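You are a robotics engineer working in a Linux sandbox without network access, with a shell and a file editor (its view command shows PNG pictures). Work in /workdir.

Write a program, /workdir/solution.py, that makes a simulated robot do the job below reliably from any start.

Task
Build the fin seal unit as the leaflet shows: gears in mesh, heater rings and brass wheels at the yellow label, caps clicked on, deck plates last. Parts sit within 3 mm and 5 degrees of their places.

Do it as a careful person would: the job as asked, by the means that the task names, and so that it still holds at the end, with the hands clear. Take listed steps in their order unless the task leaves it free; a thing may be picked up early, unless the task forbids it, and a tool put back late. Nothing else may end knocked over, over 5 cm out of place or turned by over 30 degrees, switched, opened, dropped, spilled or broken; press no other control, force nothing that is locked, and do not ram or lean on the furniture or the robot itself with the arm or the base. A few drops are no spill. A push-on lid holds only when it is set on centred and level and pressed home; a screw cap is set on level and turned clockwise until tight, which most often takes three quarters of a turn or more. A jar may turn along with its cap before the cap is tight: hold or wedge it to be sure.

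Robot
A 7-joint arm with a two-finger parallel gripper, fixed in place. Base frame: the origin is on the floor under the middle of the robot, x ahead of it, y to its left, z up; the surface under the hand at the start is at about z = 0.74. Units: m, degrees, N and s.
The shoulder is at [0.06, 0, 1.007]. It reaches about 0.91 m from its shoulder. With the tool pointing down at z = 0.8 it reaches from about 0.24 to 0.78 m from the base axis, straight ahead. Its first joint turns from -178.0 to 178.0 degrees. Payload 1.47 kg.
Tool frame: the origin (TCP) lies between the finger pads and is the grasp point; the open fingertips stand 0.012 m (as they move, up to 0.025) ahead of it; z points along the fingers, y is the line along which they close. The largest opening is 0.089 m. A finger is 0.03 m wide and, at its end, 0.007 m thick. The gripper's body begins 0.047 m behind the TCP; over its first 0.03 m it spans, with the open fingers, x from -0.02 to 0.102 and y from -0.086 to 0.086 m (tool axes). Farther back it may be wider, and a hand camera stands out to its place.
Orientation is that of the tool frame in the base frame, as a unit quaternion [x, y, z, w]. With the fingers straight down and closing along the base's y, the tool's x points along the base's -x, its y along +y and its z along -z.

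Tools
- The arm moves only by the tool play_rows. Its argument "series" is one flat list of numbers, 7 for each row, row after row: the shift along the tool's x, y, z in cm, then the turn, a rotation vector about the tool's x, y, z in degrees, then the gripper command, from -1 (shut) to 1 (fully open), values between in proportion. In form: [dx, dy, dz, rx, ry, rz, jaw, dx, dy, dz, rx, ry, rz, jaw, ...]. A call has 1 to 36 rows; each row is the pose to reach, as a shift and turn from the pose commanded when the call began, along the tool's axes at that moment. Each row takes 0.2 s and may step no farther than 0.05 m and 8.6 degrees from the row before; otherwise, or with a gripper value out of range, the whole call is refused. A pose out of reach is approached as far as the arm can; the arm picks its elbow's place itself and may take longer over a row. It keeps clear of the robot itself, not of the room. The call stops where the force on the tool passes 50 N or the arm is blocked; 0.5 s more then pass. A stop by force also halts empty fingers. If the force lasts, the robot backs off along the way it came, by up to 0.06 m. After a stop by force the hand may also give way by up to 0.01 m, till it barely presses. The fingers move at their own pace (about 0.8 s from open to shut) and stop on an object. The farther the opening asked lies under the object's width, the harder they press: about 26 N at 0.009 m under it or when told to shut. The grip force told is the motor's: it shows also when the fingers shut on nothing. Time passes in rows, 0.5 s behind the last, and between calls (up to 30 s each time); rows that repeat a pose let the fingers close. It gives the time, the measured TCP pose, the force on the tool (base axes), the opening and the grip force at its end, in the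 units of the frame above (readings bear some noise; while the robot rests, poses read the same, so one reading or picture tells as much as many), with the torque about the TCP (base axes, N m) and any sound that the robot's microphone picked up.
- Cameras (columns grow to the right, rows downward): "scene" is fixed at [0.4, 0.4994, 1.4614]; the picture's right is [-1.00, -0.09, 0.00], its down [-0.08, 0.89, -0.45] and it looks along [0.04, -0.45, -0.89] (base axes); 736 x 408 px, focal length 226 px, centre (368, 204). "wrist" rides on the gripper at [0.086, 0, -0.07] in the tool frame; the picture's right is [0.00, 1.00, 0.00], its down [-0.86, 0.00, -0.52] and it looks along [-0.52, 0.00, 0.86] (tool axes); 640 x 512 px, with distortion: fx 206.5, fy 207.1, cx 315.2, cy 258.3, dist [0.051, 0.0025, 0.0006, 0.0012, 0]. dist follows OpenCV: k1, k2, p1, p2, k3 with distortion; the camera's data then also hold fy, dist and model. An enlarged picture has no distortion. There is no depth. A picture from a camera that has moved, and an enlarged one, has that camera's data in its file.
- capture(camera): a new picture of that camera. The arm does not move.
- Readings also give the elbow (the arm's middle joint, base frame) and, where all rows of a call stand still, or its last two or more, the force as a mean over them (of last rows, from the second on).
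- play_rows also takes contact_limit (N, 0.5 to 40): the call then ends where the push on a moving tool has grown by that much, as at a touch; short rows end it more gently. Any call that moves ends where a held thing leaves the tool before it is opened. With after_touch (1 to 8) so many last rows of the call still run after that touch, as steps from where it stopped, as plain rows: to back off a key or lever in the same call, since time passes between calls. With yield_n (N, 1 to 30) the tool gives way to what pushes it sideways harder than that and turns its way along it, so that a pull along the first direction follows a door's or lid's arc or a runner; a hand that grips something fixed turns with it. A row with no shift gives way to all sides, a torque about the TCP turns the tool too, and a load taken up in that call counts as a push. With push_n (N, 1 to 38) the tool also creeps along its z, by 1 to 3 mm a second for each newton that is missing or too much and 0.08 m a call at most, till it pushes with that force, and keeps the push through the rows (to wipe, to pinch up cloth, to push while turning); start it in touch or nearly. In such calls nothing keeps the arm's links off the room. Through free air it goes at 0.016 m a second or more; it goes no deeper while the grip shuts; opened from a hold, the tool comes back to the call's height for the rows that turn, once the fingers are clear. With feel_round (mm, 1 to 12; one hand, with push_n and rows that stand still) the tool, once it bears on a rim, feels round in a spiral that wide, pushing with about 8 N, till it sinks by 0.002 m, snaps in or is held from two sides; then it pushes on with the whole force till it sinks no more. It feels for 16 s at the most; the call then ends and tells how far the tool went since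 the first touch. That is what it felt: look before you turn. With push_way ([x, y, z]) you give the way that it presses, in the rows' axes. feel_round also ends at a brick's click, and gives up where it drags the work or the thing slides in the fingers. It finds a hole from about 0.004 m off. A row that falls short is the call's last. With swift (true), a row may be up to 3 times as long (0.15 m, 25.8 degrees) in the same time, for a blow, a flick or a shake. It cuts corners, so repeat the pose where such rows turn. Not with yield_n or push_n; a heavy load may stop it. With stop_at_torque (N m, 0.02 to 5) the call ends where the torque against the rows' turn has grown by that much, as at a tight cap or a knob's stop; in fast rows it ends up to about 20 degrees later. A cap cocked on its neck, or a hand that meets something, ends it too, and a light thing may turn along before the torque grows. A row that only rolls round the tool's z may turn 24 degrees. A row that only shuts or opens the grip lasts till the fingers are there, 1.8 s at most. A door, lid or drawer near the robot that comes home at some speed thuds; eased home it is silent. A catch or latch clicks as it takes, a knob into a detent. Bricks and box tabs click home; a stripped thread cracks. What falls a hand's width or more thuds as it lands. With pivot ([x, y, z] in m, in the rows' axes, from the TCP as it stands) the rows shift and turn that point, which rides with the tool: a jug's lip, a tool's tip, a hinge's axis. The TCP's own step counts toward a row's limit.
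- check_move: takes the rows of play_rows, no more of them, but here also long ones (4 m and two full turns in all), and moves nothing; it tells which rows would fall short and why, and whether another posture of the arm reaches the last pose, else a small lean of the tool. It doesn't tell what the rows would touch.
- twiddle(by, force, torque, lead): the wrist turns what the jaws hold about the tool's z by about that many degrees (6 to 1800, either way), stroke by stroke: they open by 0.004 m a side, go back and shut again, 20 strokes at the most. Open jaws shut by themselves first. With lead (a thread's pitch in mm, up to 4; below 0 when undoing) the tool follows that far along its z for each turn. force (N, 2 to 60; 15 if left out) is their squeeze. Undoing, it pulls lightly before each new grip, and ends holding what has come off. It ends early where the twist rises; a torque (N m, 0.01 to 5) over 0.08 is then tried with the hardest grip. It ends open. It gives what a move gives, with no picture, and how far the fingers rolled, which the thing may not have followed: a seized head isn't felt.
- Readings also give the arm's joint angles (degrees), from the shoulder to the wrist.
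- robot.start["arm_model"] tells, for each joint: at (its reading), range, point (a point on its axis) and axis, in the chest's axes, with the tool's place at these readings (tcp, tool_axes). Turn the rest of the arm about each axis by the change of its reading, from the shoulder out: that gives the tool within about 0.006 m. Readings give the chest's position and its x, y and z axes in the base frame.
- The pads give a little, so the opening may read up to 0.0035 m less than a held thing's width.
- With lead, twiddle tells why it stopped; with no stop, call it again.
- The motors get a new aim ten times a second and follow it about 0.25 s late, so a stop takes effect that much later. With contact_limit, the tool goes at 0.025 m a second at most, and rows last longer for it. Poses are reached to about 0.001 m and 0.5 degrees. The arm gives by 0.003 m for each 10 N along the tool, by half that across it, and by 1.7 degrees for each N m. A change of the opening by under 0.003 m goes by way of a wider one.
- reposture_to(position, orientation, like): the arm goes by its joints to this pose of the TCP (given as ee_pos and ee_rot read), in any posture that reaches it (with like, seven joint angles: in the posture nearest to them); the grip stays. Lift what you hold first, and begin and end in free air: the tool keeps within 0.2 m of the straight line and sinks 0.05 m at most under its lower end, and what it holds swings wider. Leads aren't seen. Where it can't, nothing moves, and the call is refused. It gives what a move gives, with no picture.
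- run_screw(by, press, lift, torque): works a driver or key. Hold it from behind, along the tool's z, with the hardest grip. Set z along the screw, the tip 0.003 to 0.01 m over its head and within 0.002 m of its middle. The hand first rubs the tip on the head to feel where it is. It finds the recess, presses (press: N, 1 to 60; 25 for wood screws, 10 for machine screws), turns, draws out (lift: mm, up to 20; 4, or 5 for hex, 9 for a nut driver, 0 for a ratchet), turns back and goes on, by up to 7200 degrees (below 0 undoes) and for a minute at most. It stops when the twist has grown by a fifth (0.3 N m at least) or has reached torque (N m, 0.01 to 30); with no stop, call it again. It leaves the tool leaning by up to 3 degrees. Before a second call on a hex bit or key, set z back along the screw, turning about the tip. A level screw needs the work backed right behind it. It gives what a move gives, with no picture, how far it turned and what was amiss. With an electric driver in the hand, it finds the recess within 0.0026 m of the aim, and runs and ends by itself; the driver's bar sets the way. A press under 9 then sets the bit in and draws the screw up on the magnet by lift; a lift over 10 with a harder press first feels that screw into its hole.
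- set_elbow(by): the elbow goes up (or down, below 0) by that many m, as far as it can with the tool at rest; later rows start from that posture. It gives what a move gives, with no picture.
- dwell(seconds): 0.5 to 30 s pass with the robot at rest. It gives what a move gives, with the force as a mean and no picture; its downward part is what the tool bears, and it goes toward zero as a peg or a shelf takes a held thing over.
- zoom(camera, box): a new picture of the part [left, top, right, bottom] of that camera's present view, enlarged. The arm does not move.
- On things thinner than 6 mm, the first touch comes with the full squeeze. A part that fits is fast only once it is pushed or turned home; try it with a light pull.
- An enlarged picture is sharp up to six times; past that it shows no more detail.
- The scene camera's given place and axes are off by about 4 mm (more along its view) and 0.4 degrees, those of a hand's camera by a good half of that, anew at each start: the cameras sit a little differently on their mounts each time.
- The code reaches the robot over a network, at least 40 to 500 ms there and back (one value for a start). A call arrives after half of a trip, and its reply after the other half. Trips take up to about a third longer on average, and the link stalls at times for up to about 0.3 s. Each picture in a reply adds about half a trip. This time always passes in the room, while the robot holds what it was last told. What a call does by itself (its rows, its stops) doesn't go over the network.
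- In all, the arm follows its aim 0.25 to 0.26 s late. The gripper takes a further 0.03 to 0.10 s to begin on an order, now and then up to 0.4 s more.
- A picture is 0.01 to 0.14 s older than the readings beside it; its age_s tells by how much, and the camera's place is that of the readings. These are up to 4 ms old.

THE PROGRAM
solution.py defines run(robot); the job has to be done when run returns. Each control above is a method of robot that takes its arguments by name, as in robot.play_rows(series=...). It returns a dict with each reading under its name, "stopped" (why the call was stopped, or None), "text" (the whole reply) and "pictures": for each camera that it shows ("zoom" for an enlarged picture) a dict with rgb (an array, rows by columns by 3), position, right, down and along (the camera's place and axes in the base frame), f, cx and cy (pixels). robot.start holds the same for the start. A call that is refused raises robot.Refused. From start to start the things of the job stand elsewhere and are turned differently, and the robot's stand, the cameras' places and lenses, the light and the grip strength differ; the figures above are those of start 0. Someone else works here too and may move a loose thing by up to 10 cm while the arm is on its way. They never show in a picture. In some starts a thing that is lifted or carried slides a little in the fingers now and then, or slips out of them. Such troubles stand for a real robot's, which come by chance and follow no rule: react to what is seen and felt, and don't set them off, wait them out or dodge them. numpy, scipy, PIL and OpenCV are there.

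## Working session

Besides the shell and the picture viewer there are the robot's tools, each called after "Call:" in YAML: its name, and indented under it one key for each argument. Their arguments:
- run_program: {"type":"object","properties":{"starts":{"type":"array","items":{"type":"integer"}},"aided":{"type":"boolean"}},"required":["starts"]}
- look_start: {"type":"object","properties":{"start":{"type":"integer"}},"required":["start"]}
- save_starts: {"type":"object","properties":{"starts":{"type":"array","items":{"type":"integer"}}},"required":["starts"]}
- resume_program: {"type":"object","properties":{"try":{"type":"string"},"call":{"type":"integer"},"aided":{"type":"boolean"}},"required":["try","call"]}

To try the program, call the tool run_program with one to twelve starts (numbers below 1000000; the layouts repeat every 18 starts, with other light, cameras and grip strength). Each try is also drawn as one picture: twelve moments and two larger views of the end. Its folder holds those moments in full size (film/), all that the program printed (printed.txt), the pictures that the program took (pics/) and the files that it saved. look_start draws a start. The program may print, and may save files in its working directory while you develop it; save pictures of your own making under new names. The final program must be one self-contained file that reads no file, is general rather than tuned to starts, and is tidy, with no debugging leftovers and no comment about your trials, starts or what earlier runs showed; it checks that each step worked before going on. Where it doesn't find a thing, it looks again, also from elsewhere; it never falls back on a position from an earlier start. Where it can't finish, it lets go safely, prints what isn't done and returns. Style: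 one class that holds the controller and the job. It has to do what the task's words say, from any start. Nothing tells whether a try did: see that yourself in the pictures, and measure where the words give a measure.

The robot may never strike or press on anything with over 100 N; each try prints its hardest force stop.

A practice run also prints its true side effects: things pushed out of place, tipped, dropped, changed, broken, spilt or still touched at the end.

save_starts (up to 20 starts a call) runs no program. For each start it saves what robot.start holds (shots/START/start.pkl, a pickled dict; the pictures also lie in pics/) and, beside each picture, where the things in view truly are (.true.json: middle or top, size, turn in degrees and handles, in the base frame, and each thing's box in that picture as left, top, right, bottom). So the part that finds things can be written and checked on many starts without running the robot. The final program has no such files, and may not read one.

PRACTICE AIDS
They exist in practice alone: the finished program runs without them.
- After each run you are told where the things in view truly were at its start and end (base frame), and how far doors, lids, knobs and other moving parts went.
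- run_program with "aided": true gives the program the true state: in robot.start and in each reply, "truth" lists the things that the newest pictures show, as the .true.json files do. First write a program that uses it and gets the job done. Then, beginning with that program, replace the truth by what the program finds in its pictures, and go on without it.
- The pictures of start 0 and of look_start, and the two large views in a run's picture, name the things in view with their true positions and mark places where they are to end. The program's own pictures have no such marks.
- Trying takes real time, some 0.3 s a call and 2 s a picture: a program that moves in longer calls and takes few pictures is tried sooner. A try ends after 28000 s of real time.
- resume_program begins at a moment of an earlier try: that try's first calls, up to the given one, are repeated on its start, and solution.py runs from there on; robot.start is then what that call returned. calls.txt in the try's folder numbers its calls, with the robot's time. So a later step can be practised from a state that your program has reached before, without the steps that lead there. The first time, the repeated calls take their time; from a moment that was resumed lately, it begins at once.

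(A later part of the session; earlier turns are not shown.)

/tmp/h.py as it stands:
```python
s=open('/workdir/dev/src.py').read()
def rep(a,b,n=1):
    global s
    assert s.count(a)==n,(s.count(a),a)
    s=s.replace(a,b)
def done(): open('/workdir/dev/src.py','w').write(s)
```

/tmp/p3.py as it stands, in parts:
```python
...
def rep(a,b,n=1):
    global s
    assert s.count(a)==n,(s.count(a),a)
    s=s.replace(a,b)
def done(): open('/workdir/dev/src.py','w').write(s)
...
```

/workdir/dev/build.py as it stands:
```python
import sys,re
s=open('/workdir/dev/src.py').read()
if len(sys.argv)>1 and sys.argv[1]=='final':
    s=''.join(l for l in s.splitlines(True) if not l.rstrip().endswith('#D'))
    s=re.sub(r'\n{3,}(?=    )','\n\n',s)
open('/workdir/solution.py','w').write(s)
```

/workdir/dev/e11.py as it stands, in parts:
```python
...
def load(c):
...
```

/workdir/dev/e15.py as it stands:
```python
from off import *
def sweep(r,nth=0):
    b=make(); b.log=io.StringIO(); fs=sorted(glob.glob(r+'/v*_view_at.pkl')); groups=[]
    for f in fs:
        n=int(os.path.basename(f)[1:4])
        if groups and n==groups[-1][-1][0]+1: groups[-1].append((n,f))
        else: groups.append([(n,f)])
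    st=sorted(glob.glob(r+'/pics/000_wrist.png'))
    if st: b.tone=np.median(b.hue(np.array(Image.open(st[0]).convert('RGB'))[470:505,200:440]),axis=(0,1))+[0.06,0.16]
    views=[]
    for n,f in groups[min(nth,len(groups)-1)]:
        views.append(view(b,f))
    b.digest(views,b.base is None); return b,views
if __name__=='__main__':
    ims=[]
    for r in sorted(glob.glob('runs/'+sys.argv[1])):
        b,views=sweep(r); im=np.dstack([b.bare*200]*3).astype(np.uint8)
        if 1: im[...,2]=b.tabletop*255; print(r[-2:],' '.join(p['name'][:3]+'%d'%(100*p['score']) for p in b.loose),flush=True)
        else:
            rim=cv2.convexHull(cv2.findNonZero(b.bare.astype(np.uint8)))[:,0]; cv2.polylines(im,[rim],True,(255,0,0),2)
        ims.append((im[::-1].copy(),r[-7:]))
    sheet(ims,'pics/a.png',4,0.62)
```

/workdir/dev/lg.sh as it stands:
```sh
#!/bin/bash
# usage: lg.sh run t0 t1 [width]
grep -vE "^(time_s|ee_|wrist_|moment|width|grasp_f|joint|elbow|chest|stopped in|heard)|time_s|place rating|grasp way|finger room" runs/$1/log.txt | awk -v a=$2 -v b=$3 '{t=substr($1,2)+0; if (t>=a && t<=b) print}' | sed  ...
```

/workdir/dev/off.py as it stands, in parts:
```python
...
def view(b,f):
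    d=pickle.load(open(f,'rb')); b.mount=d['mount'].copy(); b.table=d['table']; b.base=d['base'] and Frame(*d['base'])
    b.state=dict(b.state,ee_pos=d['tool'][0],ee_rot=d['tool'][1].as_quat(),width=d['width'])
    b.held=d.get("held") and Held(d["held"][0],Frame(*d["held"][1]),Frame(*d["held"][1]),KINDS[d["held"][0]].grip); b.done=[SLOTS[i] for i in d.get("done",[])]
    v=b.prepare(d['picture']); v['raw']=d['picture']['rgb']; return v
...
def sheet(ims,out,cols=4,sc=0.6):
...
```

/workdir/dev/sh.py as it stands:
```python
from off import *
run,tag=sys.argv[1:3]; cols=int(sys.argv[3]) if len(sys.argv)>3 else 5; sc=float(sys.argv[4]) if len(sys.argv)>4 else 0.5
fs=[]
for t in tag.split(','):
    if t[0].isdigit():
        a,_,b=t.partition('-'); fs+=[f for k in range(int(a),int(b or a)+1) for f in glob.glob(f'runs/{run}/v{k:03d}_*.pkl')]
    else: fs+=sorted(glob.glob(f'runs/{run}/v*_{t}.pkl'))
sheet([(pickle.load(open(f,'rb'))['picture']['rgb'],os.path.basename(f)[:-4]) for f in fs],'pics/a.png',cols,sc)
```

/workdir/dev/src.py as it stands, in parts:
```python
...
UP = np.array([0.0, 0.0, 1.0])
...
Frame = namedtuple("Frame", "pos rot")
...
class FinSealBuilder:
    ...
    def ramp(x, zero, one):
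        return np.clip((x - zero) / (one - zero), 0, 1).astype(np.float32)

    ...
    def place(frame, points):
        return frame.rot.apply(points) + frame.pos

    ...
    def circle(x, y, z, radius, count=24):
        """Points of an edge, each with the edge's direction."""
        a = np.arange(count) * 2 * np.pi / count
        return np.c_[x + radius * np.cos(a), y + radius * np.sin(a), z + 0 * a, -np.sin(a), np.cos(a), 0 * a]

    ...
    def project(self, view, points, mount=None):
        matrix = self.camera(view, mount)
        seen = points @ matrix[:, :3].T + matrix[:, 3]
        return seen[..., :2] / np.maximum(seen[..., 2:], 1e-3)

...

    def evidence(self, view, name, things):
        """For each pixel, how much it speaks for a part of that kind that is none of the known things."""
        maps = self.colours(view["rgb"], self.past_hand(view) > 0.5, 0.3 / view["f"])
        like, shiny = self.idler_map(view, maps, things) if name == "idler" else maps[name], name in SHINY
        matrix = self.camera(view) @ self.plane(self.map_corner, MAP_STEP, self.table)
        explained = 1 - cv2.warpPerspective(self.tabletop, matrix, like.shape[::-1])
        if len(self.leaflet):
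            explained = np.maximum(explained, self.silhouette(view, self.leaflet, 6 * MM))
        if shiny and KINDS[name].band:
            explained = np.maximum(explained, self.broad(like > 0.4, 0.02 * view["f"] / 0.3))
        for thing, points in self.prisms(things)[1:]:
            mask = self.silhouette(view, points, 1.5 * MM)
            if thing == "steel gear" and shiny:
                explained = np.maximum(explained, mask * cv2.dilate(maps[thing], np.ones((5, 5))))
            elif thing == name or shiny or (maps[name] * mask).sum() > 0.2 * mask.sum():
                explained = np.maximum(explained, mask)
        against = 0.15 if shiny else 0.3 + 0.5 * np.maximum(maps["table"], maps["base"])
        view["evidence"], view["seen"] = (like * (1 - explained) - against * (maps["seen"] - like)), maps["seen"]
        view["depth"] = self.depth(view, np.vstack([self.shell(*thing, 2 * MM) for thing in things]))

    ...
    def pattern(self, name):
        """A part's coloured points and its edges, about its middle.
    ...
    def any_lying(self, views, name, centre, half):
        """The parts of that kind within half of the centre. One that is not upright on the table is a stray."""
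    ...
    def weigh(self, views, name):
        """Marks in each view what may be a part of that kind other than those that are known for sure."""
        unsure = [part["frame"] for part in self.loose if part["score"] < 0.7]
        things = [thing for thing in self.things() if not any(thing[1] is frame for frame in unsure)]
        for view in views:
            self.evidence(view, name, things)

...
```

Call:
run_program:
  starts: [1028,1029,1030,1031,1032,1033]
  aided: true

```text
start 1028: the program ran to its end; ended at 1908 s after 785 calls; force stops 0; side effects: none; picture: runs/025_start1028/film.png
truly, at the start (base frame, m): fin seal base middle [0.673, -0.122, 0.783], turned -99.0 degrees; steel gear middle [0.463, 0.053, 0.749], turned -109.0 degrees; plain spacer middle [0.413, 0.224, 0.747], turned -32.0 degrees; green pulling wheel middle [0.404, -0.341, 0.746], turned 179.0 degrees; steel gear middle [0.485, 0.196, 0.749], turned 28.0 degrees; plain spacer middle [0.438, 0.338, 0.747], turned 59.0 degrees; green pulling wheel middle [0.582, -0.314, 0.746], turned -16.0 degrees; steel gear middle [0.593, 0.07, 0.749], turned -51.0 degrees; heater ring middle [0.449, -0.496, 0.747], turned -88.0 degrees; brass sealing wheel middle [0.491, -0.34, 0.746], turned -89.0 degrees; steel gear middle [0.611, 0.23, 0.749], turned -44.0 degrees; heater ring middle [0.642, -0.476, 0.747], turned -78.0 degrees; brass sealing wheel middle [0.494, -0.418, 0.746], turned -129.0 degrees; nylon idler gear middle [0.685, 0.073, 0.749], turned 140.0 degrees; deck plate middle [0.448, -0.159, 0.75], turned -91.0 degrees; deck plate middle [0.532, -0.131, 0.75], turned -93.0 degrees
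truly, at the end (base frame, m): fin seal base middle [0.673, -0.122, 0.783], turned -99.0 degrees; plain spacer middle [0.413, 0.224, 0.747], turned -32.0 degrees; green pulling wheel middle [0.404, -0.341, 0.746], turned 179.0 degrees; steel gear middle [0.642, -0.162, 0.766], turned -45.0 degrees; plain spacer middle [0.438, 0.338, 0.747], turned 59.0 degrees; green pulling wheel middle [0.582, -0.314, 0.746], turned -16.0 degrees; steel gear middle [0.691, -0.17, 0.766], turned -89.0 degrees; heater ring middle [0.449, -0.496, 0.747], turned -88.0 degrees; brass sealing wheel middle [0.491, -0.34, 0.746], turned -89.0 degrees; steel gear middle [0.655, -0.073, 0.766], turned -72.0 degrees; heater ring middle [0.642, -0.476, 0.747], turned -78.0 degrees; brass sealing wheel middle [0.494, -0.418, 0.746], turned -129.0 degrees; nylon idler gear middle [0.685, 0.073, 0.749], turned 140.0 degrees; deck plate middle [0.448, -0.159, 0.75], turned -91.0 degrees; deck plate middle [0.532, -0.131, 0.75], turned -93.0 degrees; shaft cap middle [0.701, 0.171, 0.747], turned -137.0 degrees
Attempt 1: dropped on purpose.
Attempt 1: dropped on purpose.
Attempt 1: dropped on purpose.
Attempt 2: no steel gear was found.
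Attempt 3: no steel gear was found.
Attempt 4: no steel gear was found.
Attempt 5: no steel gear was found.
Attempt 6: no steel gear was found.
Attempt 7: no steel gear was found.
Attempt 8: no steel gear was found.
Attempt 9: no steel gear was found.
Attempt 10: no steel gear was found.
Not fitted: steel gear, idler, heater ring, heater ring, spacer, spacer, brass wheel, brass wheel, green wheel, green wheel, cap, cap, cap, cap, deck plate, deck plate

start 1029: the program ran to its end; ended at 2017 s after 953 calls; force stops 0; side effects: none; picture: runs/025_start1029/film.png
truly, at the start (base frame, m): fin seal base middle [0.589, 0.306, 0.783], turned 125.0 degrees; steel gear middle [0.303, 0.313, 0.749], turned 68.0 degrees; plain spacer middle [0.16, 0.571, 0.747], turned -103.0 degrees; green pulling wheel middle [0.615, 0.001, 0.746], turned 40.0 degrees; steel gear middle [0.2, 0.474, 0.749], turned 109.0 degrees; plain spacer middle [0.461, 0.407, 0.747], turned 61.0 degrees; green pulling wheel middle [0.648, 0.107, 0.746], turned -43.0 degrees; steel gear middle [0.373, 0.381, 0.749], turned -34.0 degrees; heater ring middle [0.731, -0.215, 0.747], turned -112.0 degrees; brass sealing wheel middle [0.681, -0.064, 0.746], turned 71.0 degrees; steel gear middle [0.306, 0.511, 0.749], turned 27.0 degrees; heater ring middle [0.789, -0.071, 0.747], turned -50.0 degrees; brass sealing wheel middle [0.708, 0.036, 0.746], turned 101.0 degrees; nylon idler gear middle [0.42, 0.45, 0.749], turned 26.0 degrees; deck plate middle [0.442, 0.093, 0.75], turned -45.0 degrees; deck plate middle [0.496, 0.147, 0.75], turned -41.0 degrees
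truly, at the end (base frame, m): fin seal base middle [0.589, 0.306, 0.783], turned 125.0 degrees; steel gear middle [0.584, 0.357, 0.766], turned 85.0 degrees; green pulling wheel middle [0.595, 0.255, 0.796], turned 3.0 degrees; green pulling wheel middle [0.636, 0.283, 0.796], turned -15.0 degrees; steel gear middle [0.543, 0.329, 0.766], turned -45.0 degrees; brass sealing wheel middle [0.543, 0.328, 0.796], turned 46.0 degrees; steel gear middle [0.595, 0.255, 0.766], turned -26.0 degrees; brass sealing wheel middle [0.584, 0.357, 0.796], turned 85.0 degrees; nylon idler gear middle [0.569, 0.292, 0.766], turned 13.0 degrees; deck plate middle [0.613, 0.322, 0.83], turned -55.0 degrees; deck plate middle [0.566, 0.291, 0.83], turned 125.0 degrees
Attempt 1: dropped on purpose.
Attempt 1: the heater ring does not go home.
Attempt 1: dropped on purpose.
Attempt 1: dropped on purpose.
Attempt 2: the spacer is not where it was seen.
Attempt 3: the spacer is not where it was seen.
Attempt 1: dropped on purpose.
Attempt 1: dropped on purpose.
Attempt 1: dropped on purpose.
The fin seal unit is built.

start 1030: the program ran to its end; ended at 1470 s after 733 calls; force stops 0; side effects: none; picture: runs/025_start1030/film.png
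truly, at the start (base frame, m): fin seal base middle [0.614, -0.201, 0.783], turned -90.0 degrees; steel gear middle [0.416, -0.017, 0.749], turned -100.0 degrees; plain spacer middle [0.548, 0.283, 0.747], turned 107.0 degrees; green pulling wheel middle [0.375, -0.391, 0.746], turned -101.0 degrees; steel gear middle [0.441, 0.075, 0.749], turned 37.0 degrees; plain spacer middle [0.528, 0.239, 0.747], turned -118.0 degrees; green pulling wheel middle [0.546, -0.413, 0.746], turned -50.0 degrees; steel gear middle [0.549, -0.018, 0.749], turned -84.0 degrees; heater ring middle [0.504, -0.562, 0.747], turned 11.0 degrees; brass sealing wheel middle [0.457, -0.442, 0.746], turned -49.0 degrees; steel gear middle [0.553, 0.163, 0.749], turned 14.0 degrees; heater ring middle [0.487, -0.632, 0.747], turned 50.0 degrees; brass sealing wheel middle [0.585, -0.501, 0.746], turned 119.0 degrees; nylon idler gear middle [0.634, 0.057, 0.749], turned 95.0 degrees; deck plate middle [0.376, -0.195, 0.75], turned -90.0 degrees; deck plate middle [0.469, -0.191, 0.75], turned -84.0 degrees
truly, at the end (base frame, m): fin seal base middle [0.614, -0.201, 0.783], turned -90.0 degrees; steel gear middle [0.639, -0.246, 0.766], turned -136.0 degrees; green pulling wheel middle [0.639, -0.156, 0.796], turned -169.0 degrees; steel gear middle [0.589, -0.156, 0.766], turned -108.0 degrees; green pulling wheel middle [0.589, -0.156, 0.796], turned -36.0 degrees; steel gear middle [0.589, -0.246, 0.766], turned 90.0 degrees; brass sealing wheel middle [0.589, -0.246, 0.796], turned -89.0 degrees; steel gear middle [0.64, -0.156, 0.766], turned -45.0 degrees; brass sealing wheel middle [0.639, -0.246, 0.796], turned 105.0 degrees; nylon idler gear middle [0.639, -0.201, 0.766],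 turned 90.0 degrees; deck plate middle [0.586, -0.201, 0.83], turned 90.0 degrees; deck plate middle [0.642, -0.202, 0.83], turned -90.0 degrees; fin seal leaflet middle [0.818, -0.141, 0.873], turned -93.0 degrees
Attempt 1: dropped on purpose.
Attempt 1: the brass wheel does not lie as it was seen.
Attempt 1: dropped on purpose.
Attempt 1: dropped on purpose.
Attempt 1: dropped on purpose.
The fin seal unit is built.

start 1031: the program ran to its end; ended at 2372 s after 964 calls; force stops 0; side effects: fin collar on the floor; picture: runs/025_start1031/film.png
truly, at the start (base frame, m): fin seal base middle [0.525, 0.428, 0.783], turned -54.0 degrees; steel gear middle [0.233, 0.409, 0.749], turned 81.0 degrees; plain spacer middle [0.164, 0.438, 0.747], turned -105.0 degrees; green pulling wheel middle [0.514, 0.168, 0.746], turned 51.0 degrees; steel gear middle [0.15, 0.517, 0.749], turned 43.0 degrees; plain spacer middle [0.105, 0.67, 0.747], turned -62.0 degrees; green pulling wheel middle [0.578, 0.226, 0.746], turned -40.0 degrees; steel gear middle [0.359, 0.549, 0.749], turned -16.0 degrees; heater ring middle [0.732, 0.047, 0.747], turned -7.0 degrees; brass sealing wheel middle [0.619, 0.1, 0.746], turned -80.0 degrees; steel gear middle [0.276, 0.498, 0.749], turned 173.0 degrees; heater ring middle [0.863, 0.11, 0.747], turned 162.0 degrees; brass sealing wheel middle [0.689, 0.252, 0.746], turned -173.0 degrees; nylon idler gear middle [0.411, 0.657, 0.749], turned -172.0 degrees; deck plate middle [0.337, 0.27, 0.75], turned -44.0 degrees; deck plate middle [0.407, 0.337, 0.75], turned -45.0 degrees
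truly, at the end (base frame, m): fin seal base middle [0.525, 0.428, 0.783], turned -54.0 degrees; steel gear middle [0.532, 0.377, 0.766], turned -144.0 degrees; green pulling wheel middle [0.514, 0.168, 0.746], turned 51.0 degrees; steel gear middle [0.478, 0.449, 0.766], turned -144.0 degrees; green pulling wheel middle [0.578, 0.226, 0.746], turned -40.0 degrees; steel gear middle [0.519, 0.479, 0.766], turned 66.0 degrees; heater ring middle [0.532, 0.377, 0.783], turned 66.0 degrees; brass sealing wheel middle [0.619, 0.1, 0.746], turned -80.0 degrees; steel gear middle [0.572, 0.406, 0.766], turned -168.0 degrees; brass sealing wheel middle [0.689, 0.252, 0.746], turned -173.0 degrees; nylon idler gear middle [0.545, 0.443, 0.766], turned 54.0 degrees; deck plate middle [0.337, 0.27, 0.75], turned -44.0 degrees; deck plate middle [0.407, 0.337, 0.75], turned -45.0 degrees; shaft cap middle [0.309, 0.713, 0.747], turned 15.0 degrees; shaft cap middle [0.71, 0.338, 0.747], turned 177.0 degrees; shaft cap middle [0.755, 0.28, 0.747], turned -110.0 degrees
Attempt 1: dropped on purpose.
Attempt 1: dropped on purpose.
Attempt 1: dropped on purpose.
Attempt 1: dropped on purpose.
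Attempt 1: no heater ring was found.
Attempt 2: no heater ring was found.
Attempt 3: no heater ring was found.
Attempt 4: no heater ring was found.
Attempt 5: no heater ring was found.
Attempt 6: no heater ring was found.
Attempt 7: no heater ring was found.
Attempt 8: no heater ring was found.
Attempt 9: no heater ring was found.
Attempt 10: no heater ring was found.
Not fitted: heater ring, spacer, spacer, brass wheel, brass wheel, green wheel, green wheel, cap, cap, cap, cap, deck plate, deck plate

start 1032: the program ran to its end; ended at 1802 s after 930 calls; force stops 0; side effects: none; picture: runs/025_start1032/film.png
truly, at the start (base frame, m): fin seal base middle [0.672, -0.03, 0.783], turned -74.0 degrees; steel gear middle [0.441, 0.176, 0.749], turned -161.0 degrees; plain spacer middle [0.677, 0.19, 0.747], turned 122.0 degrees; green pulling wheel middle [0.419, -0.327, 0.746], turned 174.0 degrees; steel gear middle [0.428, 0.294, 0.749], turned -125.0 degrees; plain spacer middle [0.62, 0.381, 0.747], turned 180.0 degrees; green pulling wheel middle [0.502, -0.27, 0.746], turned 154.0 degrees; steel gear middle [0.558, 0.154, 0.749], turned 0.0 degrees; heater ring middle [0.519, -0.435, 0.747], turned 82.0 degrees; brass sealing wheel middle [0.523, -0.357, 0.746], turned -107.0 degrees; steel gear middle [0.537, 0.279, 0.749], turned -87.0 degrees; heater ring middle [0.645, -0.499, 0.747], turned 125.0 degrees; brass sealing wheel middle [0.61, -0.367, 0.746], turned 10.0 degrees; nylon idler gear middle [0.757, 0.189, 0.749], turned -176.0 degrees; deck plate middle [0.433, -0.026, 0.75], turned -94.0 degrees; deck plate middle [0.521, -0.084, 0.75], turned -87.0 degrees
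truly, at the end (base frame, m): fin seal base middle [0.672, -0.03, 0.783], turned -74.0 degrees; steel gear middle [0.683, 0.02, 0.766], turned 178.0 degrees; green pulling wheel middle [0.683, 0.02, 0.796], turned -58.0 degrees; steel gear middle [0.635, 0.007, 0.766], turned 6.0 degrees; green pulling wheel middle [0.635, 0.006, 0.796], turned 127.0 degrees; steel gear middle [0.708, -0.066, 0.766], turned -55.0 degrees; heater ring middle [0.66, -0.08, 0.783], turned 105.0 degrees; brass sealing wheel middle [0.66, -0.08, 0.796], turned -109.0 degrees; steel gear middle [0.66, -0.08, 0.766], turned -140.0 degrees; heater ring middle [0.708, -0.066, 0.783], turned -3.0 degrees; brass sealing wheel middle [0.708, -0.066, 0.796], turned -8.0 degrees; nylon idler gear middle [0.696, -0.023, 0.766], turned -151.0 degrees; deck plate middle [0.645, -0.037, 0.83], turned 106.0 degrees; deck plate middle [0.699, -0.022, 0.83], turned -74.0 degrees
Attempt 1: the steel gear slipped out of the fingers.
Attempt 1: dropped on purpose.
Attempt 1: the idler is not where it was seen.
Attempt 1: dropped on purpose.
Attempt 1: dropped on purpose.
Attempt 1: dropped on purpose.
Attempt 1: the green wheel slipped out of the fingers.
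Attempt 1: dropped on purpose.
Attempt 1: dropped on purpose.
Attempt 1: dropped on purpose.
The fin seal unit is built.

start 1033: the program ran to its end; ended at 2765 s after 1079 calls; force stops 0; side effects: none; picture: runs/025_start1033/film.png
truly, at the start (base frame, m): fin seal base middle [0.446, 0.46, 0.783], turned 136.0 degrees; steel gear middle [0.152, 0.397, 0.749], turned -93.0 degrees; plain spacer middle [0.056, 0.525, 0.747], turned 32.0 degrees; green pulling wheel middle [0.478, 0.153, 0.746], turned 54.0 degrees; steel gear middle [0.138, 0.523, 0.749], turned -133.0 degrees; plain spacer middle [0.009, 0.494, 0.747], turned -139.0 degrees; green pulling wheel middle [0.55, 0.279, 0.746], turned -37.0 degrees; steel gear middle [0.25, 0.529, 0.749], turned 160.0 degrees; heater ring middle [0.751, 0.021, 0.747], turned 136.0 degrees; brass sealing wheel middle [0.525, 0.09, 0.746], turned 54.0 degrees; steel gear middle [0.2, 0.598, 0.749], turned 36.0 degrees; heater ring middle [0.665, 0.219, 0.747], turned 112.0 degrees; brass sealing wheel middle [0.589, 0.168, 0.746], turned -34.0 degrees; nylon idler gear middle [0.309, 0.597, 0.749], turned -46.0 degrees; deck plate middle [0.268, 0.257, 0.75], turned -44.0 degrees; deck plate middle [0.354, 0.312, 0.75], turned -47.0 degrees
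truly, at the end (base frame, m): fin seal base middle [0.446, 0.46, 0.783], turned 136.0 degrees; steel gear middle [0.431, 0.509, 0.766], turned -170.0 degrees; plain spacer middle [0.496, 0.447, 0.783], turned -24.0 degrees; green pulling wheel middle [0.478, 0.153, 0.746], turned 54.0 degrees; steel gear middle [0.461, 0.41, 0.766], turned 163.0 degrees; plain spacer middle [0.428, 0.473, 0.77], turned -96.0 degrees; green pulling wheel middle [0.55, 0.279, 0.746], turned -37.0 degrees; steel gear middle [0.396, 0.473, 0.766], turned 146.0 degrees; heater ring middle [0.431, 0.509, 0.783], turned -38.0 degrees; brass sealing wheel middle [0.525, 0.09, 0.746], turned 54.0 degrees; steel gear middle [0.495, 0.447, 0.766], turned 46.0 degrees; heater ring middle [0.396, 0.473, 0.783], turned -168.0 degrees; brass sealing wheel middle [0.589, 0.168, 0.746], turned -34.0 degrees; nylon idler gear middle [0.429, 0.441, 0.766], turned -67.0 degrees; deck plate middle [0.268, 0.257, 0.75], turned -44.0 degrees; deck plate middle [0.354, 0.312, 0.75], turned -47.0 degrees
Attempt 1: the steel gear slipped out of the fingers.
Attempt 1: the steel gear slipped out of the fingers.
Attempt 1: the heater ring does not lie as it was seen.
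Attempt 2: dropped on purpose.
Attempt 1: dropped on purpose.
Attempt 1: no spacer was found.
Attempt 2: no spacer was found.
Attempt 3: the spacer is not where it was seen.
Attempt 4: no spacer was found.
Attempt 5: no spacer was found.
Attempt 6: the spacer is not where it was seen.
Attempt 7: no spacer was found.
Attempt 8: the spacer is not where it was seen.
Attempt 9: no spacer was found.
Attempt 10: no spacer was found.
Not fitted: spacer, brass wheel, brass wheel, green wheel, green wheel, cap, cap, cap, cap, deck plate, deck plate
```

```bash
cd /workdir && python3 dev/build.py; grep -n "DROP" runs/025_start1028/log.txt; t=$(grep DROP runs/025_start1028/log.txt | tail -1 | sed 's/^\[\([0-9]*\)s.*/\1/'); dev/lg.sh 025_start1028 $((t-30)) $((t+330)) 200 | grep -v "posture None" | head -60
```

```text
22:[112s p14] DROP steel gear False [-218.55  -56.83  140.  ] thud
55:[204s p26] DROP steel gear False [ -81.8  -111.12  140.01] None
103:[321s p43] DROP steel gear True [-56.07   3.62 140.31] None
[291s p40] over [ 0.44 -0.21 -0.08] [14.6, 34.6, -27.1, 92.5, 18.0, 57.5, 120.9]
[295s p40]    stopped: row 3: touch heard None F [-0.4, -0.7, -0.4] [655.4 -73.7 792.6] [13.3, 40.0, -25.0, 93.9, 20.8, 51.2, 119.3]
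[295s p40]   down [-1.11 -0.24 -0.52] [-0.4, -0.7, -0.4] [-0.01, -0.03, -0.02]
[297s p41] seated 0.822 [0.63 0.08 0.31]
[297s p41] == Slot(name='steel gear', xy=(-0.045, 0.025), z=0.017, turn=9) 0
[302s p42] sight [('steel', 0.91, 547, 17)]
[308s p43] measured steel gear 0.933 [547.85  16.07 739.5 ] -0.351 moved [ 0.93 -0.97  0.  ]
[316s p43] gripped 0.021 27.1 [0.6, -0.7, 0.1] [-0.03, -0.05, -0.02] [-1.04 -0.88  0.84]
[321s p43] DROP steel gear True [-56.07   3.62 140.31] None
[321s p43] TROUBLE dropped on purpose
[321s p43] == Slot(name='steel gear', xy=(-0.045, 0.025), z=0.017, turn=9) 1
[335s p47] lying steel gear 0.41896036 -0.063 0.236 [671.57 -41.39 780.71] lean 78.172 True
[346s p48] seated 0.23 [-1.23  1.16 -0.56]
[359s p52] lying steel gear 0.4432786 -0.031 0.269 [674.91 -35.82 784.47] lean 99.873 True
[382s p58] map [('deck ', 0.89, 531, -131), ('deck ', 0.89, 448, -160), ('brass', 1.0, 494, -418), ('brass', 1.0, 491, -340), ('green', 0.98, 583, -314), ('green', 0.97, 405, -341), ('heate', 1.0, 450
[382s p58] suspects [[  0.36 675.8  -35.9  750.5 ]]
[413s p61]    mend [-25.6, 42.3, 40.8, 67.3, -26.6, 79.2, -29.7]
[420s p62] lying steel gear 0.44374895 0.001 0.298 [674.67 -35.06 782.17] lean 104.303 True
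[444s p69] map [('deck ', 0.9, 448, -160), ('deck ', 0.89, 531, -131), ('brass', 1.0, 492, -340), ('brass', 1.0, 494, -418), ('green', 0.98, 583, -314), ('green', 0.97, 405, -341), ('heate', 1.0, 450,
[444s p69] suspects [[  0.38 383.8  -11.9  750.5 ]]
[476s p71]    mend [-44.8, -30.6, 41.4, 140.0, 21.7, 65.8, -59.6]
[488s p73] lying steel gear 0.34842977 0.02 0.191 [395.5  -91.47 833.32] lean 73.563 True
[488s p73] TROUBLE no steel gear was found
[488s p73] == Slot(name='steel gear', xy=(-0.045, 0.025), z=0.017, turn=9) 2
[510s p76]    mend [-21.2, 50.1, 42.2, 47.8, -31.2, 90.6, -30.4]
[518s p77] lying steel gear 0.41223198 -0.003 0.177 [671.45 -29.49 776.89] lean 100.263 True
[527s p78] seated 0.165 [-1.19  1.21  0.2 ]
[541s p82] lying steel gear 0.44747216 -0.027 0.287 [674.95 -35.48 784.04] lean 100.042 True
[563s p88] map [('deck ', 0.9, 448, -160), ('deck ', 0.89, 531, -131), ('brass', 1.0, 492, -340), ('brass', 1.0, 493, -418), ('green', 0.98, 584, -313), ('green', 0.97, 405, -341), ('heate', 1.0, 450,
[563s p88] suspects [[   0.37  383.8  -175.9   750.5 ]
[598s p92] lying steel gear 0.31365326 -0.052 0.231 [ 389.25 -128.66  833.75] lean 62.903 True
[598s p92] lying steel gear 0.3054535 -0.083 0.192 [391.25 -83.45 837.16] lean 75.25 True
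[636s p99]    mend [-44.0, 10.7, 43.6, 109.1, -8.2, 63.3, -36.2]
```

View /workdir/runs/025_start1028/film.png

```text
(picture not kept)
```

```bash
cd /workdir && python3 dev/sh.py 025_start1028 49-52 2 1 && cat dev/e27.py
```

```text
from e15 import *
# usage: run name firstviews [half] : re-run hunts with the loose list of that time
r='runs/'+sys.argv[1]; name=sys.argv[2].replace('_',' '); b,_=sweep(r); half=float(sys.argv[4]) if len(sys.argv)>4 else .16
for k0 in map(int,sys.argv[3].split(',')):
    fs=[glob.glob(f'{r}/v{k:03d}_*')[0] for k in range(k0,k0+4)]
    vs=[view(b,f) for f in fs]; d=pickle.load(open(fs[0],'rb'))
    b.loose=[dict(p,frame=Frame(*p['frame'])) for p in d['loose'] if p['name']!=name]
    c=np.mean([v['position'] for v in vs],0); b.log=sys.stdout; t=time.time(); b.weigh(vs,name); found=b.any_lying(vs,name,c,half); print(k0,[(np.round(b.middle(p)*1000),round(p['score'],2),p['stray']) for p in found],round(time.time()-t))
```

View /workdir/pics/a.png

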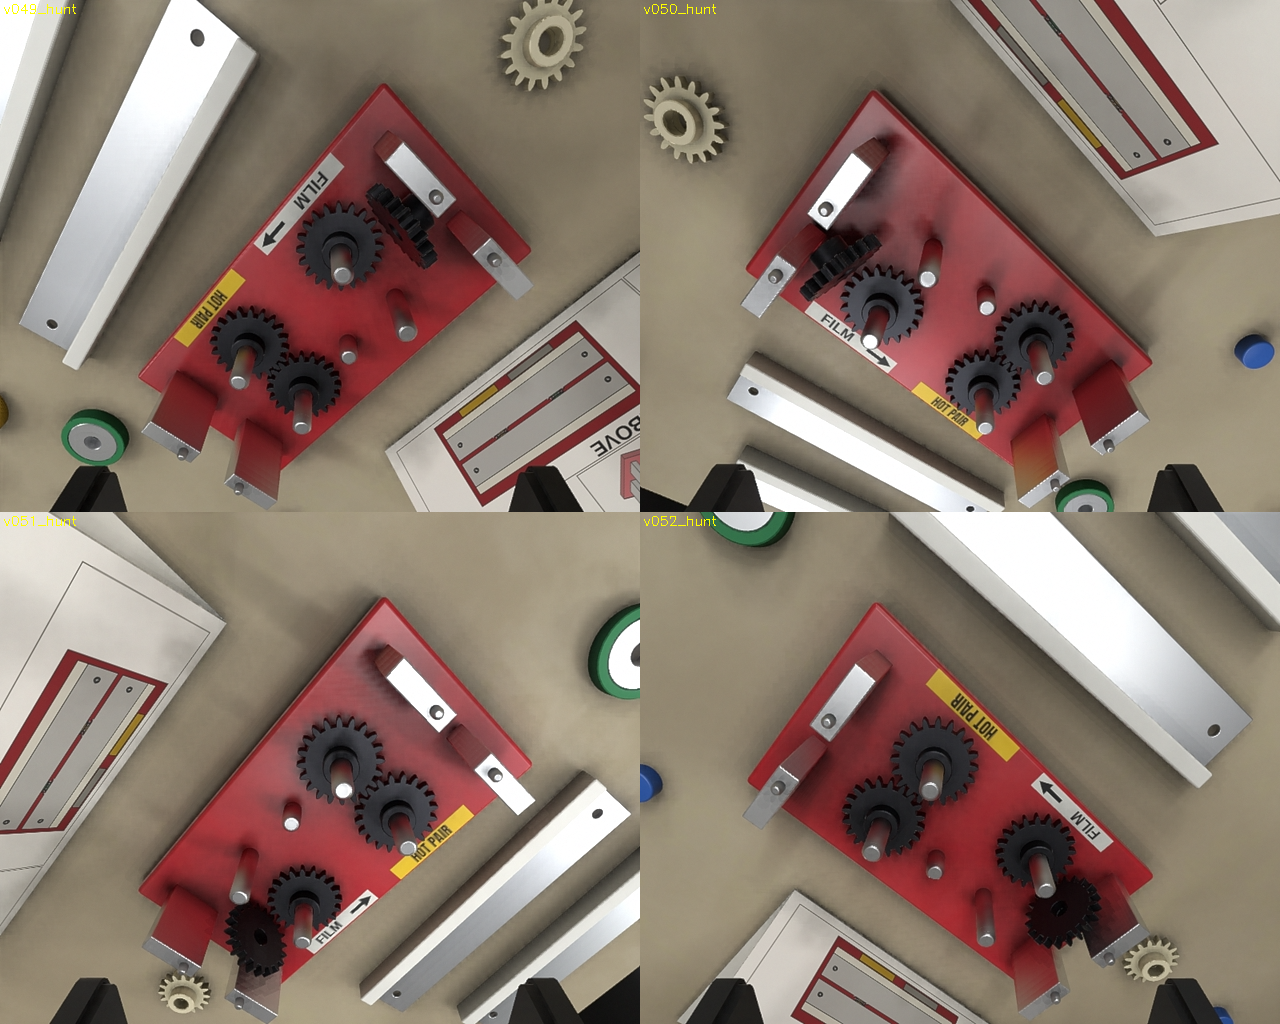

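```bash
cd /workdir && cat dev/e15.py | head -40; cat > dev/e33.py <<'EOF'
from e15 import *
# usage: run name k0 : evidence maps of a hunt
r='runs/'+sys.argv[1]; name=sys.argv[2].replace('_',' '); b,_=sweep(r); k0=int(sys.argv[3])
fs=[glob.glob(f'{r}/v{k:03d}_*')[0] for k in range(k0,k0+4)]
vs=[view(b,f) for f in fs]; d=pickle.load(open(fs[0],'rb'))
b.loose=[dict(p,frame=Frame(*p['frame'])) for p in d['loose'] if p['name']!=name]
b.weigh(vs,name)
out=[]
for v in vs:
    e=v['evidence']; im=v['rgb']*0.6
    im[...,1]+=np.clip(e,0,1)*200
    out.append(np.clip(im,0,255).astype(np.uint8))
cv2.imwrite('pics/a.png',np.vstack([np.hstack(out[:2]),np.hstack(out[2:])])[...,::-1])
for a in sys.argv[4:]:
    i,x,y=map(int,a.split(',')); print(a,vs[i]['rgb'][y,x].round(), 'table',np.median(vs[i]['rgb'].reshape(-1,3),0))
EOF
python3 dev/e33.py 025_start1028 steel_gear 49 0,400,225 1,195,265 2,250,420 2,268,440 3,420,410 3,400,400 2,225,420 3,440,350 0,340,225 0,455,225 1,140,255
```

```text
from off import *
def sweep(r,nth=0):
    b=make(); b.log=io.StringIO(); fs=sorted(glob.glob(r+'/v*_view_at.pkl')); groups=[]
    for f in fs:
        n=int(os.path.basename(f)[1:4])
        if groups and n==groups[-1][-1][0]+1: groups[-1].append((n,f))
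        else: groups.append([(n,f)])
    st=sorted(glob.glob(r+'/pics/000_wrist.png'))
    if st: b.tone=np.median(b.hue(np.array(Image.open(st[0]).convert('RGB'))[470:505,200:440]),axis=(0,1))+[0.06,0.16]
    views=[]
    for n,f in groups[min(nth,len(groups)-1)]:
        views.append(view(b,f))
    b.digest(views,b.base is None); return b,views
if __name__=='__main__':
    ims=[]
    for r in sorted(glob.glob('runs/'+sys.argv[1])):
        b,views=sweep(r); im=np.dstack([b.bare*200]*3).astype(np.uint8)
        if 1: im[...,2]=b.tabletop*255; print(r[-2:],' '.join(p['name'][:3]+'%d'%(100*p['score']) for p in b.loose),flush=True)
        else:
            rim=cv2.convexHull(cv2.findNonZero(b.bare.astype(np.uint8)))[:,0]; cv2.polylines(im,[rim],True,(255,0,0),2)
        ims.append((im[::-1].copy(),r[-7:]))
    sheet(ims,'pics/a.png',4,0.62)
0,400,225 [44. 35. 38.] table [128.56927 114.55856  95.91902]
1,195,265 [21. 21. 23.] table [137.7477  116.52028  99.52644]
2,250,420 [24. 15. 16.] table [150.09131 132.41898 112.14847]
2,268,440 [30. 24. 23.] table [150.09131 132.41898 112.14847]
3,420,410 [23. 11. 12.] table [140.9827  127.59174 107.15535]
3,400,400 [22.  7.  9.] table [140.9827  127.59174 107.15535]
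2,225,420 [48. 19. 20.] table [150.09131 132.41898 112.14847]
3,440,350 [115.  30.  34.] table [140.9827  127.59174 107.15535]
0,340,225 [46. 46. 50.] table [128.56927 114.55856  95.91902]
0,455,225 [92. 28. 30.] table [128.56927 114.55856  95.91902]
1,140,255 [95. 67. 66.] table [137.7477  116.52028  99.52644]
```

View /workdir/pics/a.png

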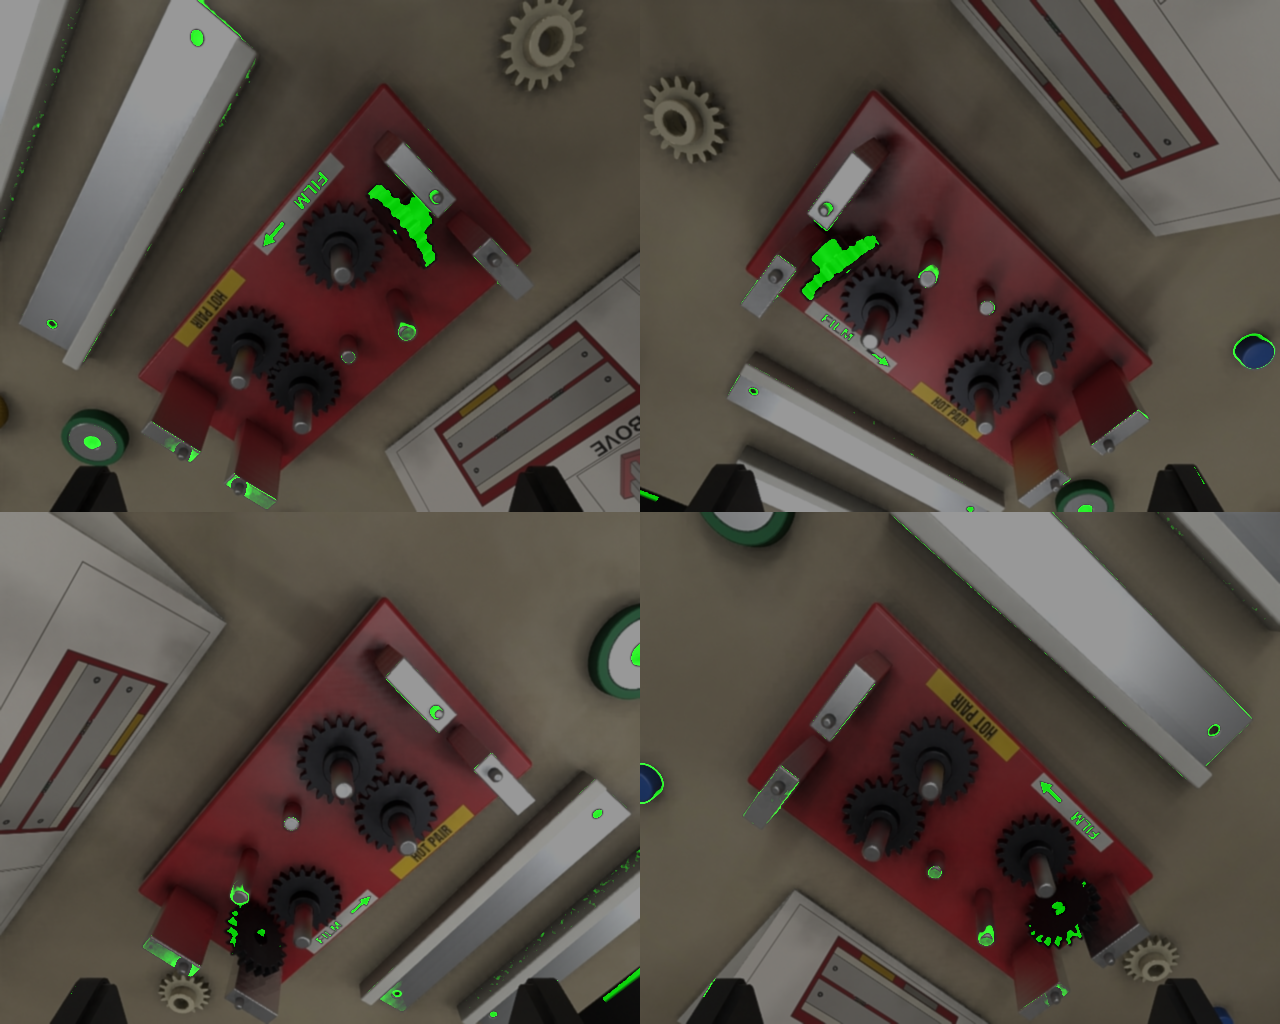

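```bash
cd /workdir && cat /tmp/h.py - > /tmp/p3.py <<'EOF'
rep('''        glare = ramp(light, 1.3, 1.5)
''','''        glare, black = ramp(light, 1.3, 1.5), ramp(rgb.max(2) / usual, 0.3, 0.22)
''')
rep('''"base": ramp(red, 0.1, 0.25) * (1 - gold), "label": gold,
                "steel gear": grey * ramp(light, 1.0, 0.8),''','''"base": ramp(red, 0.1, 0.25) * (1 - gold) * (1 - black), "label": gold,
                "steel gear": np.maximum(grey * ramp(light, 1.0, 0.8), black),''')
done()
EOF
python3 /tmp/p3.py; head -30 dev/off.py; python3 dev/e27.py 025_start1028 steel_gear 44,49,79 | cut -c1-200;  t=$(grep DROP runs/025_start1033/log.txt | tail -1 | sed 's/^\[\([0-9]*\)s.*/\1/'); dev/lg.sh 025_start1033 $((t-2)) $((t+420)) 170 | grep -v "posture None" | head -60
```

```text
import sys,glob,pickle,time,json,os,io; sys.path.insert(0,'/workdir/dev')
from src import *
import src
from PIL import Image
class Fake:
    def __init__(s): s.start=pickle.load(open('/workdir/shots/0/start.pkl','rb'))
def make():
    cwd=os.getcwd(); os.chdir('/tmp'); b=FinSealBuilder(Fake()); os.chdir(cwd); b.log=sys.stdout; return b
def view(b,f):
    d=pickle.load(open(f,'rb')); b.mount=d['mount'].copy(); b.table=d['table']; b.base=d['base'] and Frame(*d['base'])
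    b.state=dict(b.state,ee_pos=d['tool'][0],ee_rot=d['tool'][1].as_quat(),width=d['width'])
    b.held=d.get("held") and Held(d["held"][0],Frame(*d["held"][1]),Frame(*d["held"][1]),KINDS[d["held"][0]].grip); b.done=[SLOTS[i] for i in d.get("done",[])]
    v=b.prepare(d['picture']); v['raw']=d['picture']['rgb']; return v
def draw(b,v,name,frame,gain=1):
    im=np.clip(v['raw'].astype(float)*gain,0,255).astype(np.uint8).copy(); e=b.visible(v,name,frame)
    for u in b.project(v,b.place(frame,e[:,:3])): cv2.circle(im,(int(round(u[0])),int(round(u[1]))),1,(0,255,0),-1)
    return im
def sheet(ims,out,cols=4,sc=0.6):
    w,h=int(640*sc),int(512*sc); rows=(len(ims)+cols-1)//cols; S=np.zeros((h*rows,w*cols,3),np.uint8)
    for i,im in enumerate(ims):
        t=None
        if isinstance(im,tuple): im,t=im
        k=min(w/im.shape[1],h/im.shape[0]); im=cv2.resize(im,None,fx=k,fy=k,interpolation=cv2.INTER_AREA)[:h,:w].copy()
        if t: cv2.putText(im,str(t),(3,13),0,0.45,(255,255,0),1)
        S[(i//cols)*h:(i//cols)*h+im.shape[0],(i%cols)*w:(i%cols)*w+im.shape[1]]=im
    Image.fromarray(S).save(out)
[0s p0] lying steel gear 0.6385827 0.382 0.218 [672.26 -42.27 778.07] lean 78.286 True
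44 [] 6
[0s p0] lying steel gear 0.67369586 0.391 0.278 [674.66 -34.9  782.08] lean 102.828 True
49 [(array([675., -35., 782.]), 0.52, np.True_)] 7
[0s p0] lying steel gear 0.674696 0.338 0.229 [677.15 -39.69 762.42] lean 97.787 True
79 [] 5
[731s p86] DROP spacer True [-44.36 -24.98 140.  ] thud
[731s p86] TROUBLE dropped on purpose
[731s p86] == Slot(name='spacer', xy=(-0.045, -0.025), z=0.036, turn=0) 1
[748s p90] lying spacer 0.34897953 0.046 0.489 [427.74 472.64 770.8 ] lean 73.824 True
[756s p91] seated 0.511 [-0.6   0.31  0.12]
[760s p92]    mend [18.9, 23.1, 42.9, 90.0, -16.3, 73.3, -120.7]
[776s p95] lying spacer 0.35947356 0.064 0.485 [428.4  472.48 770.93] lean 67.389 True
[804s p102] map [('deck ', 0.91, 354, 311), ('deck ', 0.88, 268, 255), ('brass', 1.0, 590, 167), ('green', 0.99, 551, 281), ('brass', 0.98, 526, 90), ('green', 0.97, 478,
[804s p102] suspects [[  0.56 848.   488.1  750.48]
[844s p107]    mend [44.0, 56.9, 45.8, 42.0, -36.9, 90.9, -121.6]
[863s p110] lying spacer 0.4270202 0.168 0.255 [474.49 704.54 851.4 ] lean 76.106 True
[891s p116] map [('deck ', 0.91, 354, 311), ('deck ', 0.9, 269, 256), ('brass', 1.0, 590, 167), ('brass', 1.0, 526, 90), ('green', 0.99, 551, 281), ('green', 0.98, 479, 1
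[891s p116] suspects [[  0.43 724.   364.1  750.48]
[944s p124] lying spacer 0.36580458 0.043 0.234 [468.43 676.18 819.25] lean 88.44 True
[965s p128] lying spacer 0.4769735 0.138 0.493 [428.47 472.62 769.85] lean 65.094 True
[977s p129] sight [('space', 0.98, 55, 525)]
[983s p130] measured spacer 0.957 [ 55.41 524.94 739.48] 0.0 moved [ 0.57 -0.02  0.  ]
[989s p130] gripped 0.021 27.6 [-0.3, 0.2, -0.6] [-0.01, -0.04, -0.01] [-1.71  1.23 -0.64]
[995s p131] base 0.917 [ 0.37 -0.22  0.  ] 0.048
[998s p132] hold 0.975 [ 0.21  0.02 -0.02] [0. 0. 0.] w 0.02
[998s p132] hold 0.975 [ 0.69  0.02 -0.5 ] [0.   0.12 0.  ] w 0.02
[1001s p132] over [-0.53  0.04 -0.48] [61.2, 38.7, -20.8, 85.6, 15.2, 58.4, 83.7]
[1004s p132]   down [-0.41 -0.64 -0.02] [-2.5, 0.3, 3.6] [0.01, 0.02, 0.01]
[1007s p133] seated 0.809 [0.44 0.37 0.79]
[1007s p133] == Slot(name='spacer', xy=(-0.045, 0.025), z=0.036, turn=0) 0
[1022s p137] lying spacer 0.34539652 0.067 0.475 [428.34 472.61 771.  ] lean 67.35 True
[1039s p140]    posture refused [-187.07  434.79 1079.48] [84.6, 4.6, 13.9, 93.1, -1.1, 82.5, 91.1]
[1048s p143] map [('deck ', 0.91, 354, 311), ('deck ', 0.9, 269, 256), ('brass', 1.0, 590, 167), ('brass', 1.0, 525, 89), ('green', 0.99, 479, 155), ('green', 0.99, 551, 
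[1048s p143] suspects [[  0.36 432.   660.1  750.48]]
[1077s p146]    mend [46.6, 54.8, 40.3, 43.9, -31.7, 88.9, -32.4]
[1086s p147] lying spacer 0.47423533 0.036 0.247 [468.91 711.19 818.65] lean 76.987 True
[1112s p154] map [('deck ', 0.91, 354, 311), ('deck ', 0.9, 269, 256), ('brass', 1.0, 590, 167), ('brass', 1.0, 525, 89), ('green', 0.99, 479, 155), ('green', 0.99, 551, 
[1112s p154] suspects [[  0.49 552.   764.1  750.48]]
```

```bash
cd /workdir && cat > dev/e34.py <<'EOF'
from e15 import *
# usage: run name k0[,k0] [half] : best pose of a hunt, drawn
r='runs/'+sys.argv[1]; name=sys.argv[2].replace('_',' '); b,_=sweep(r); half=float(sys.argv[4]) if len(sys.argv)>4 else .16
ims=[]
for k0 in map(int,sys.argv[3].split(',')):
    fs=[glob.glob(f'{r}/v{k:03d}_*')[0] for k in range(k0,k0+4)]
    vs=[view(b,f) for f in fs]; d=pickle.load(open(fs[0],'rb'))
    b.loose=[dict(p,frame=Frame(*p['frame'])) for p in d['loose'] if p['name']!=name]
    c=np.mean([v['position'] for v in vs],0); b.log=sys.stdout; b.weigh(vs,name)
    got=[]; fp=b.find_pose
    def spy(*a):
        out=fp(*a); got.append(out); return out
    b.find_pose=spy; b.any_lying(vs,name,c,half); b.find_pose=fp
    frame=max(got,key=lambda g:g[2])[0]
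    pts,ed,h=b.pattern(name)
    for v in vs:
        uv=b.project(v,b.place(frame,ed[:,:3]+h*UP)); m=uv.mean(0); w=max(50,int(np.ptp(uv,axis=0).max()*0.9))
        im=cv2.resize(np.clip(255*(v['raw']/255.)**0.6,0,255).astype(np.uint8),None,fx=3,fy=3,interpolation=cv2.INTER_CUBIC)
        for u in uv: cv2.circle(im,(int(u[0]*3+1),int(u[1]*3+1)),1,(0,255,0),-1)
        x,y=(m*3).astype(int); im=cv2.copyMakeBorder(im,600,600,600,600,0)[y+600-3*w:y+600+3*w,x+600-3*w:x+600+3*w]
        ims.append((im,k0))
sheet(ims,'pics/a.png',4,0.7)
EOF
python3 dev/e34.py 025_start1028 steel_gear 44,49,79 | cut -c1-200
```

```text
[0s p0] lying steel gear 0.6385827 0.382 0.218 [672.26 -42.27 778.07] lean 78.286 True
[0s p0] lying steel gear 0.67369586 0.391 0.278 [674.66 -34.9  782.08] lean 102.828 True
[0s p0] lying steel gear 0.674696 0.338 0.229 [677.15 -39.69 762.42] lean 97.787 True
```

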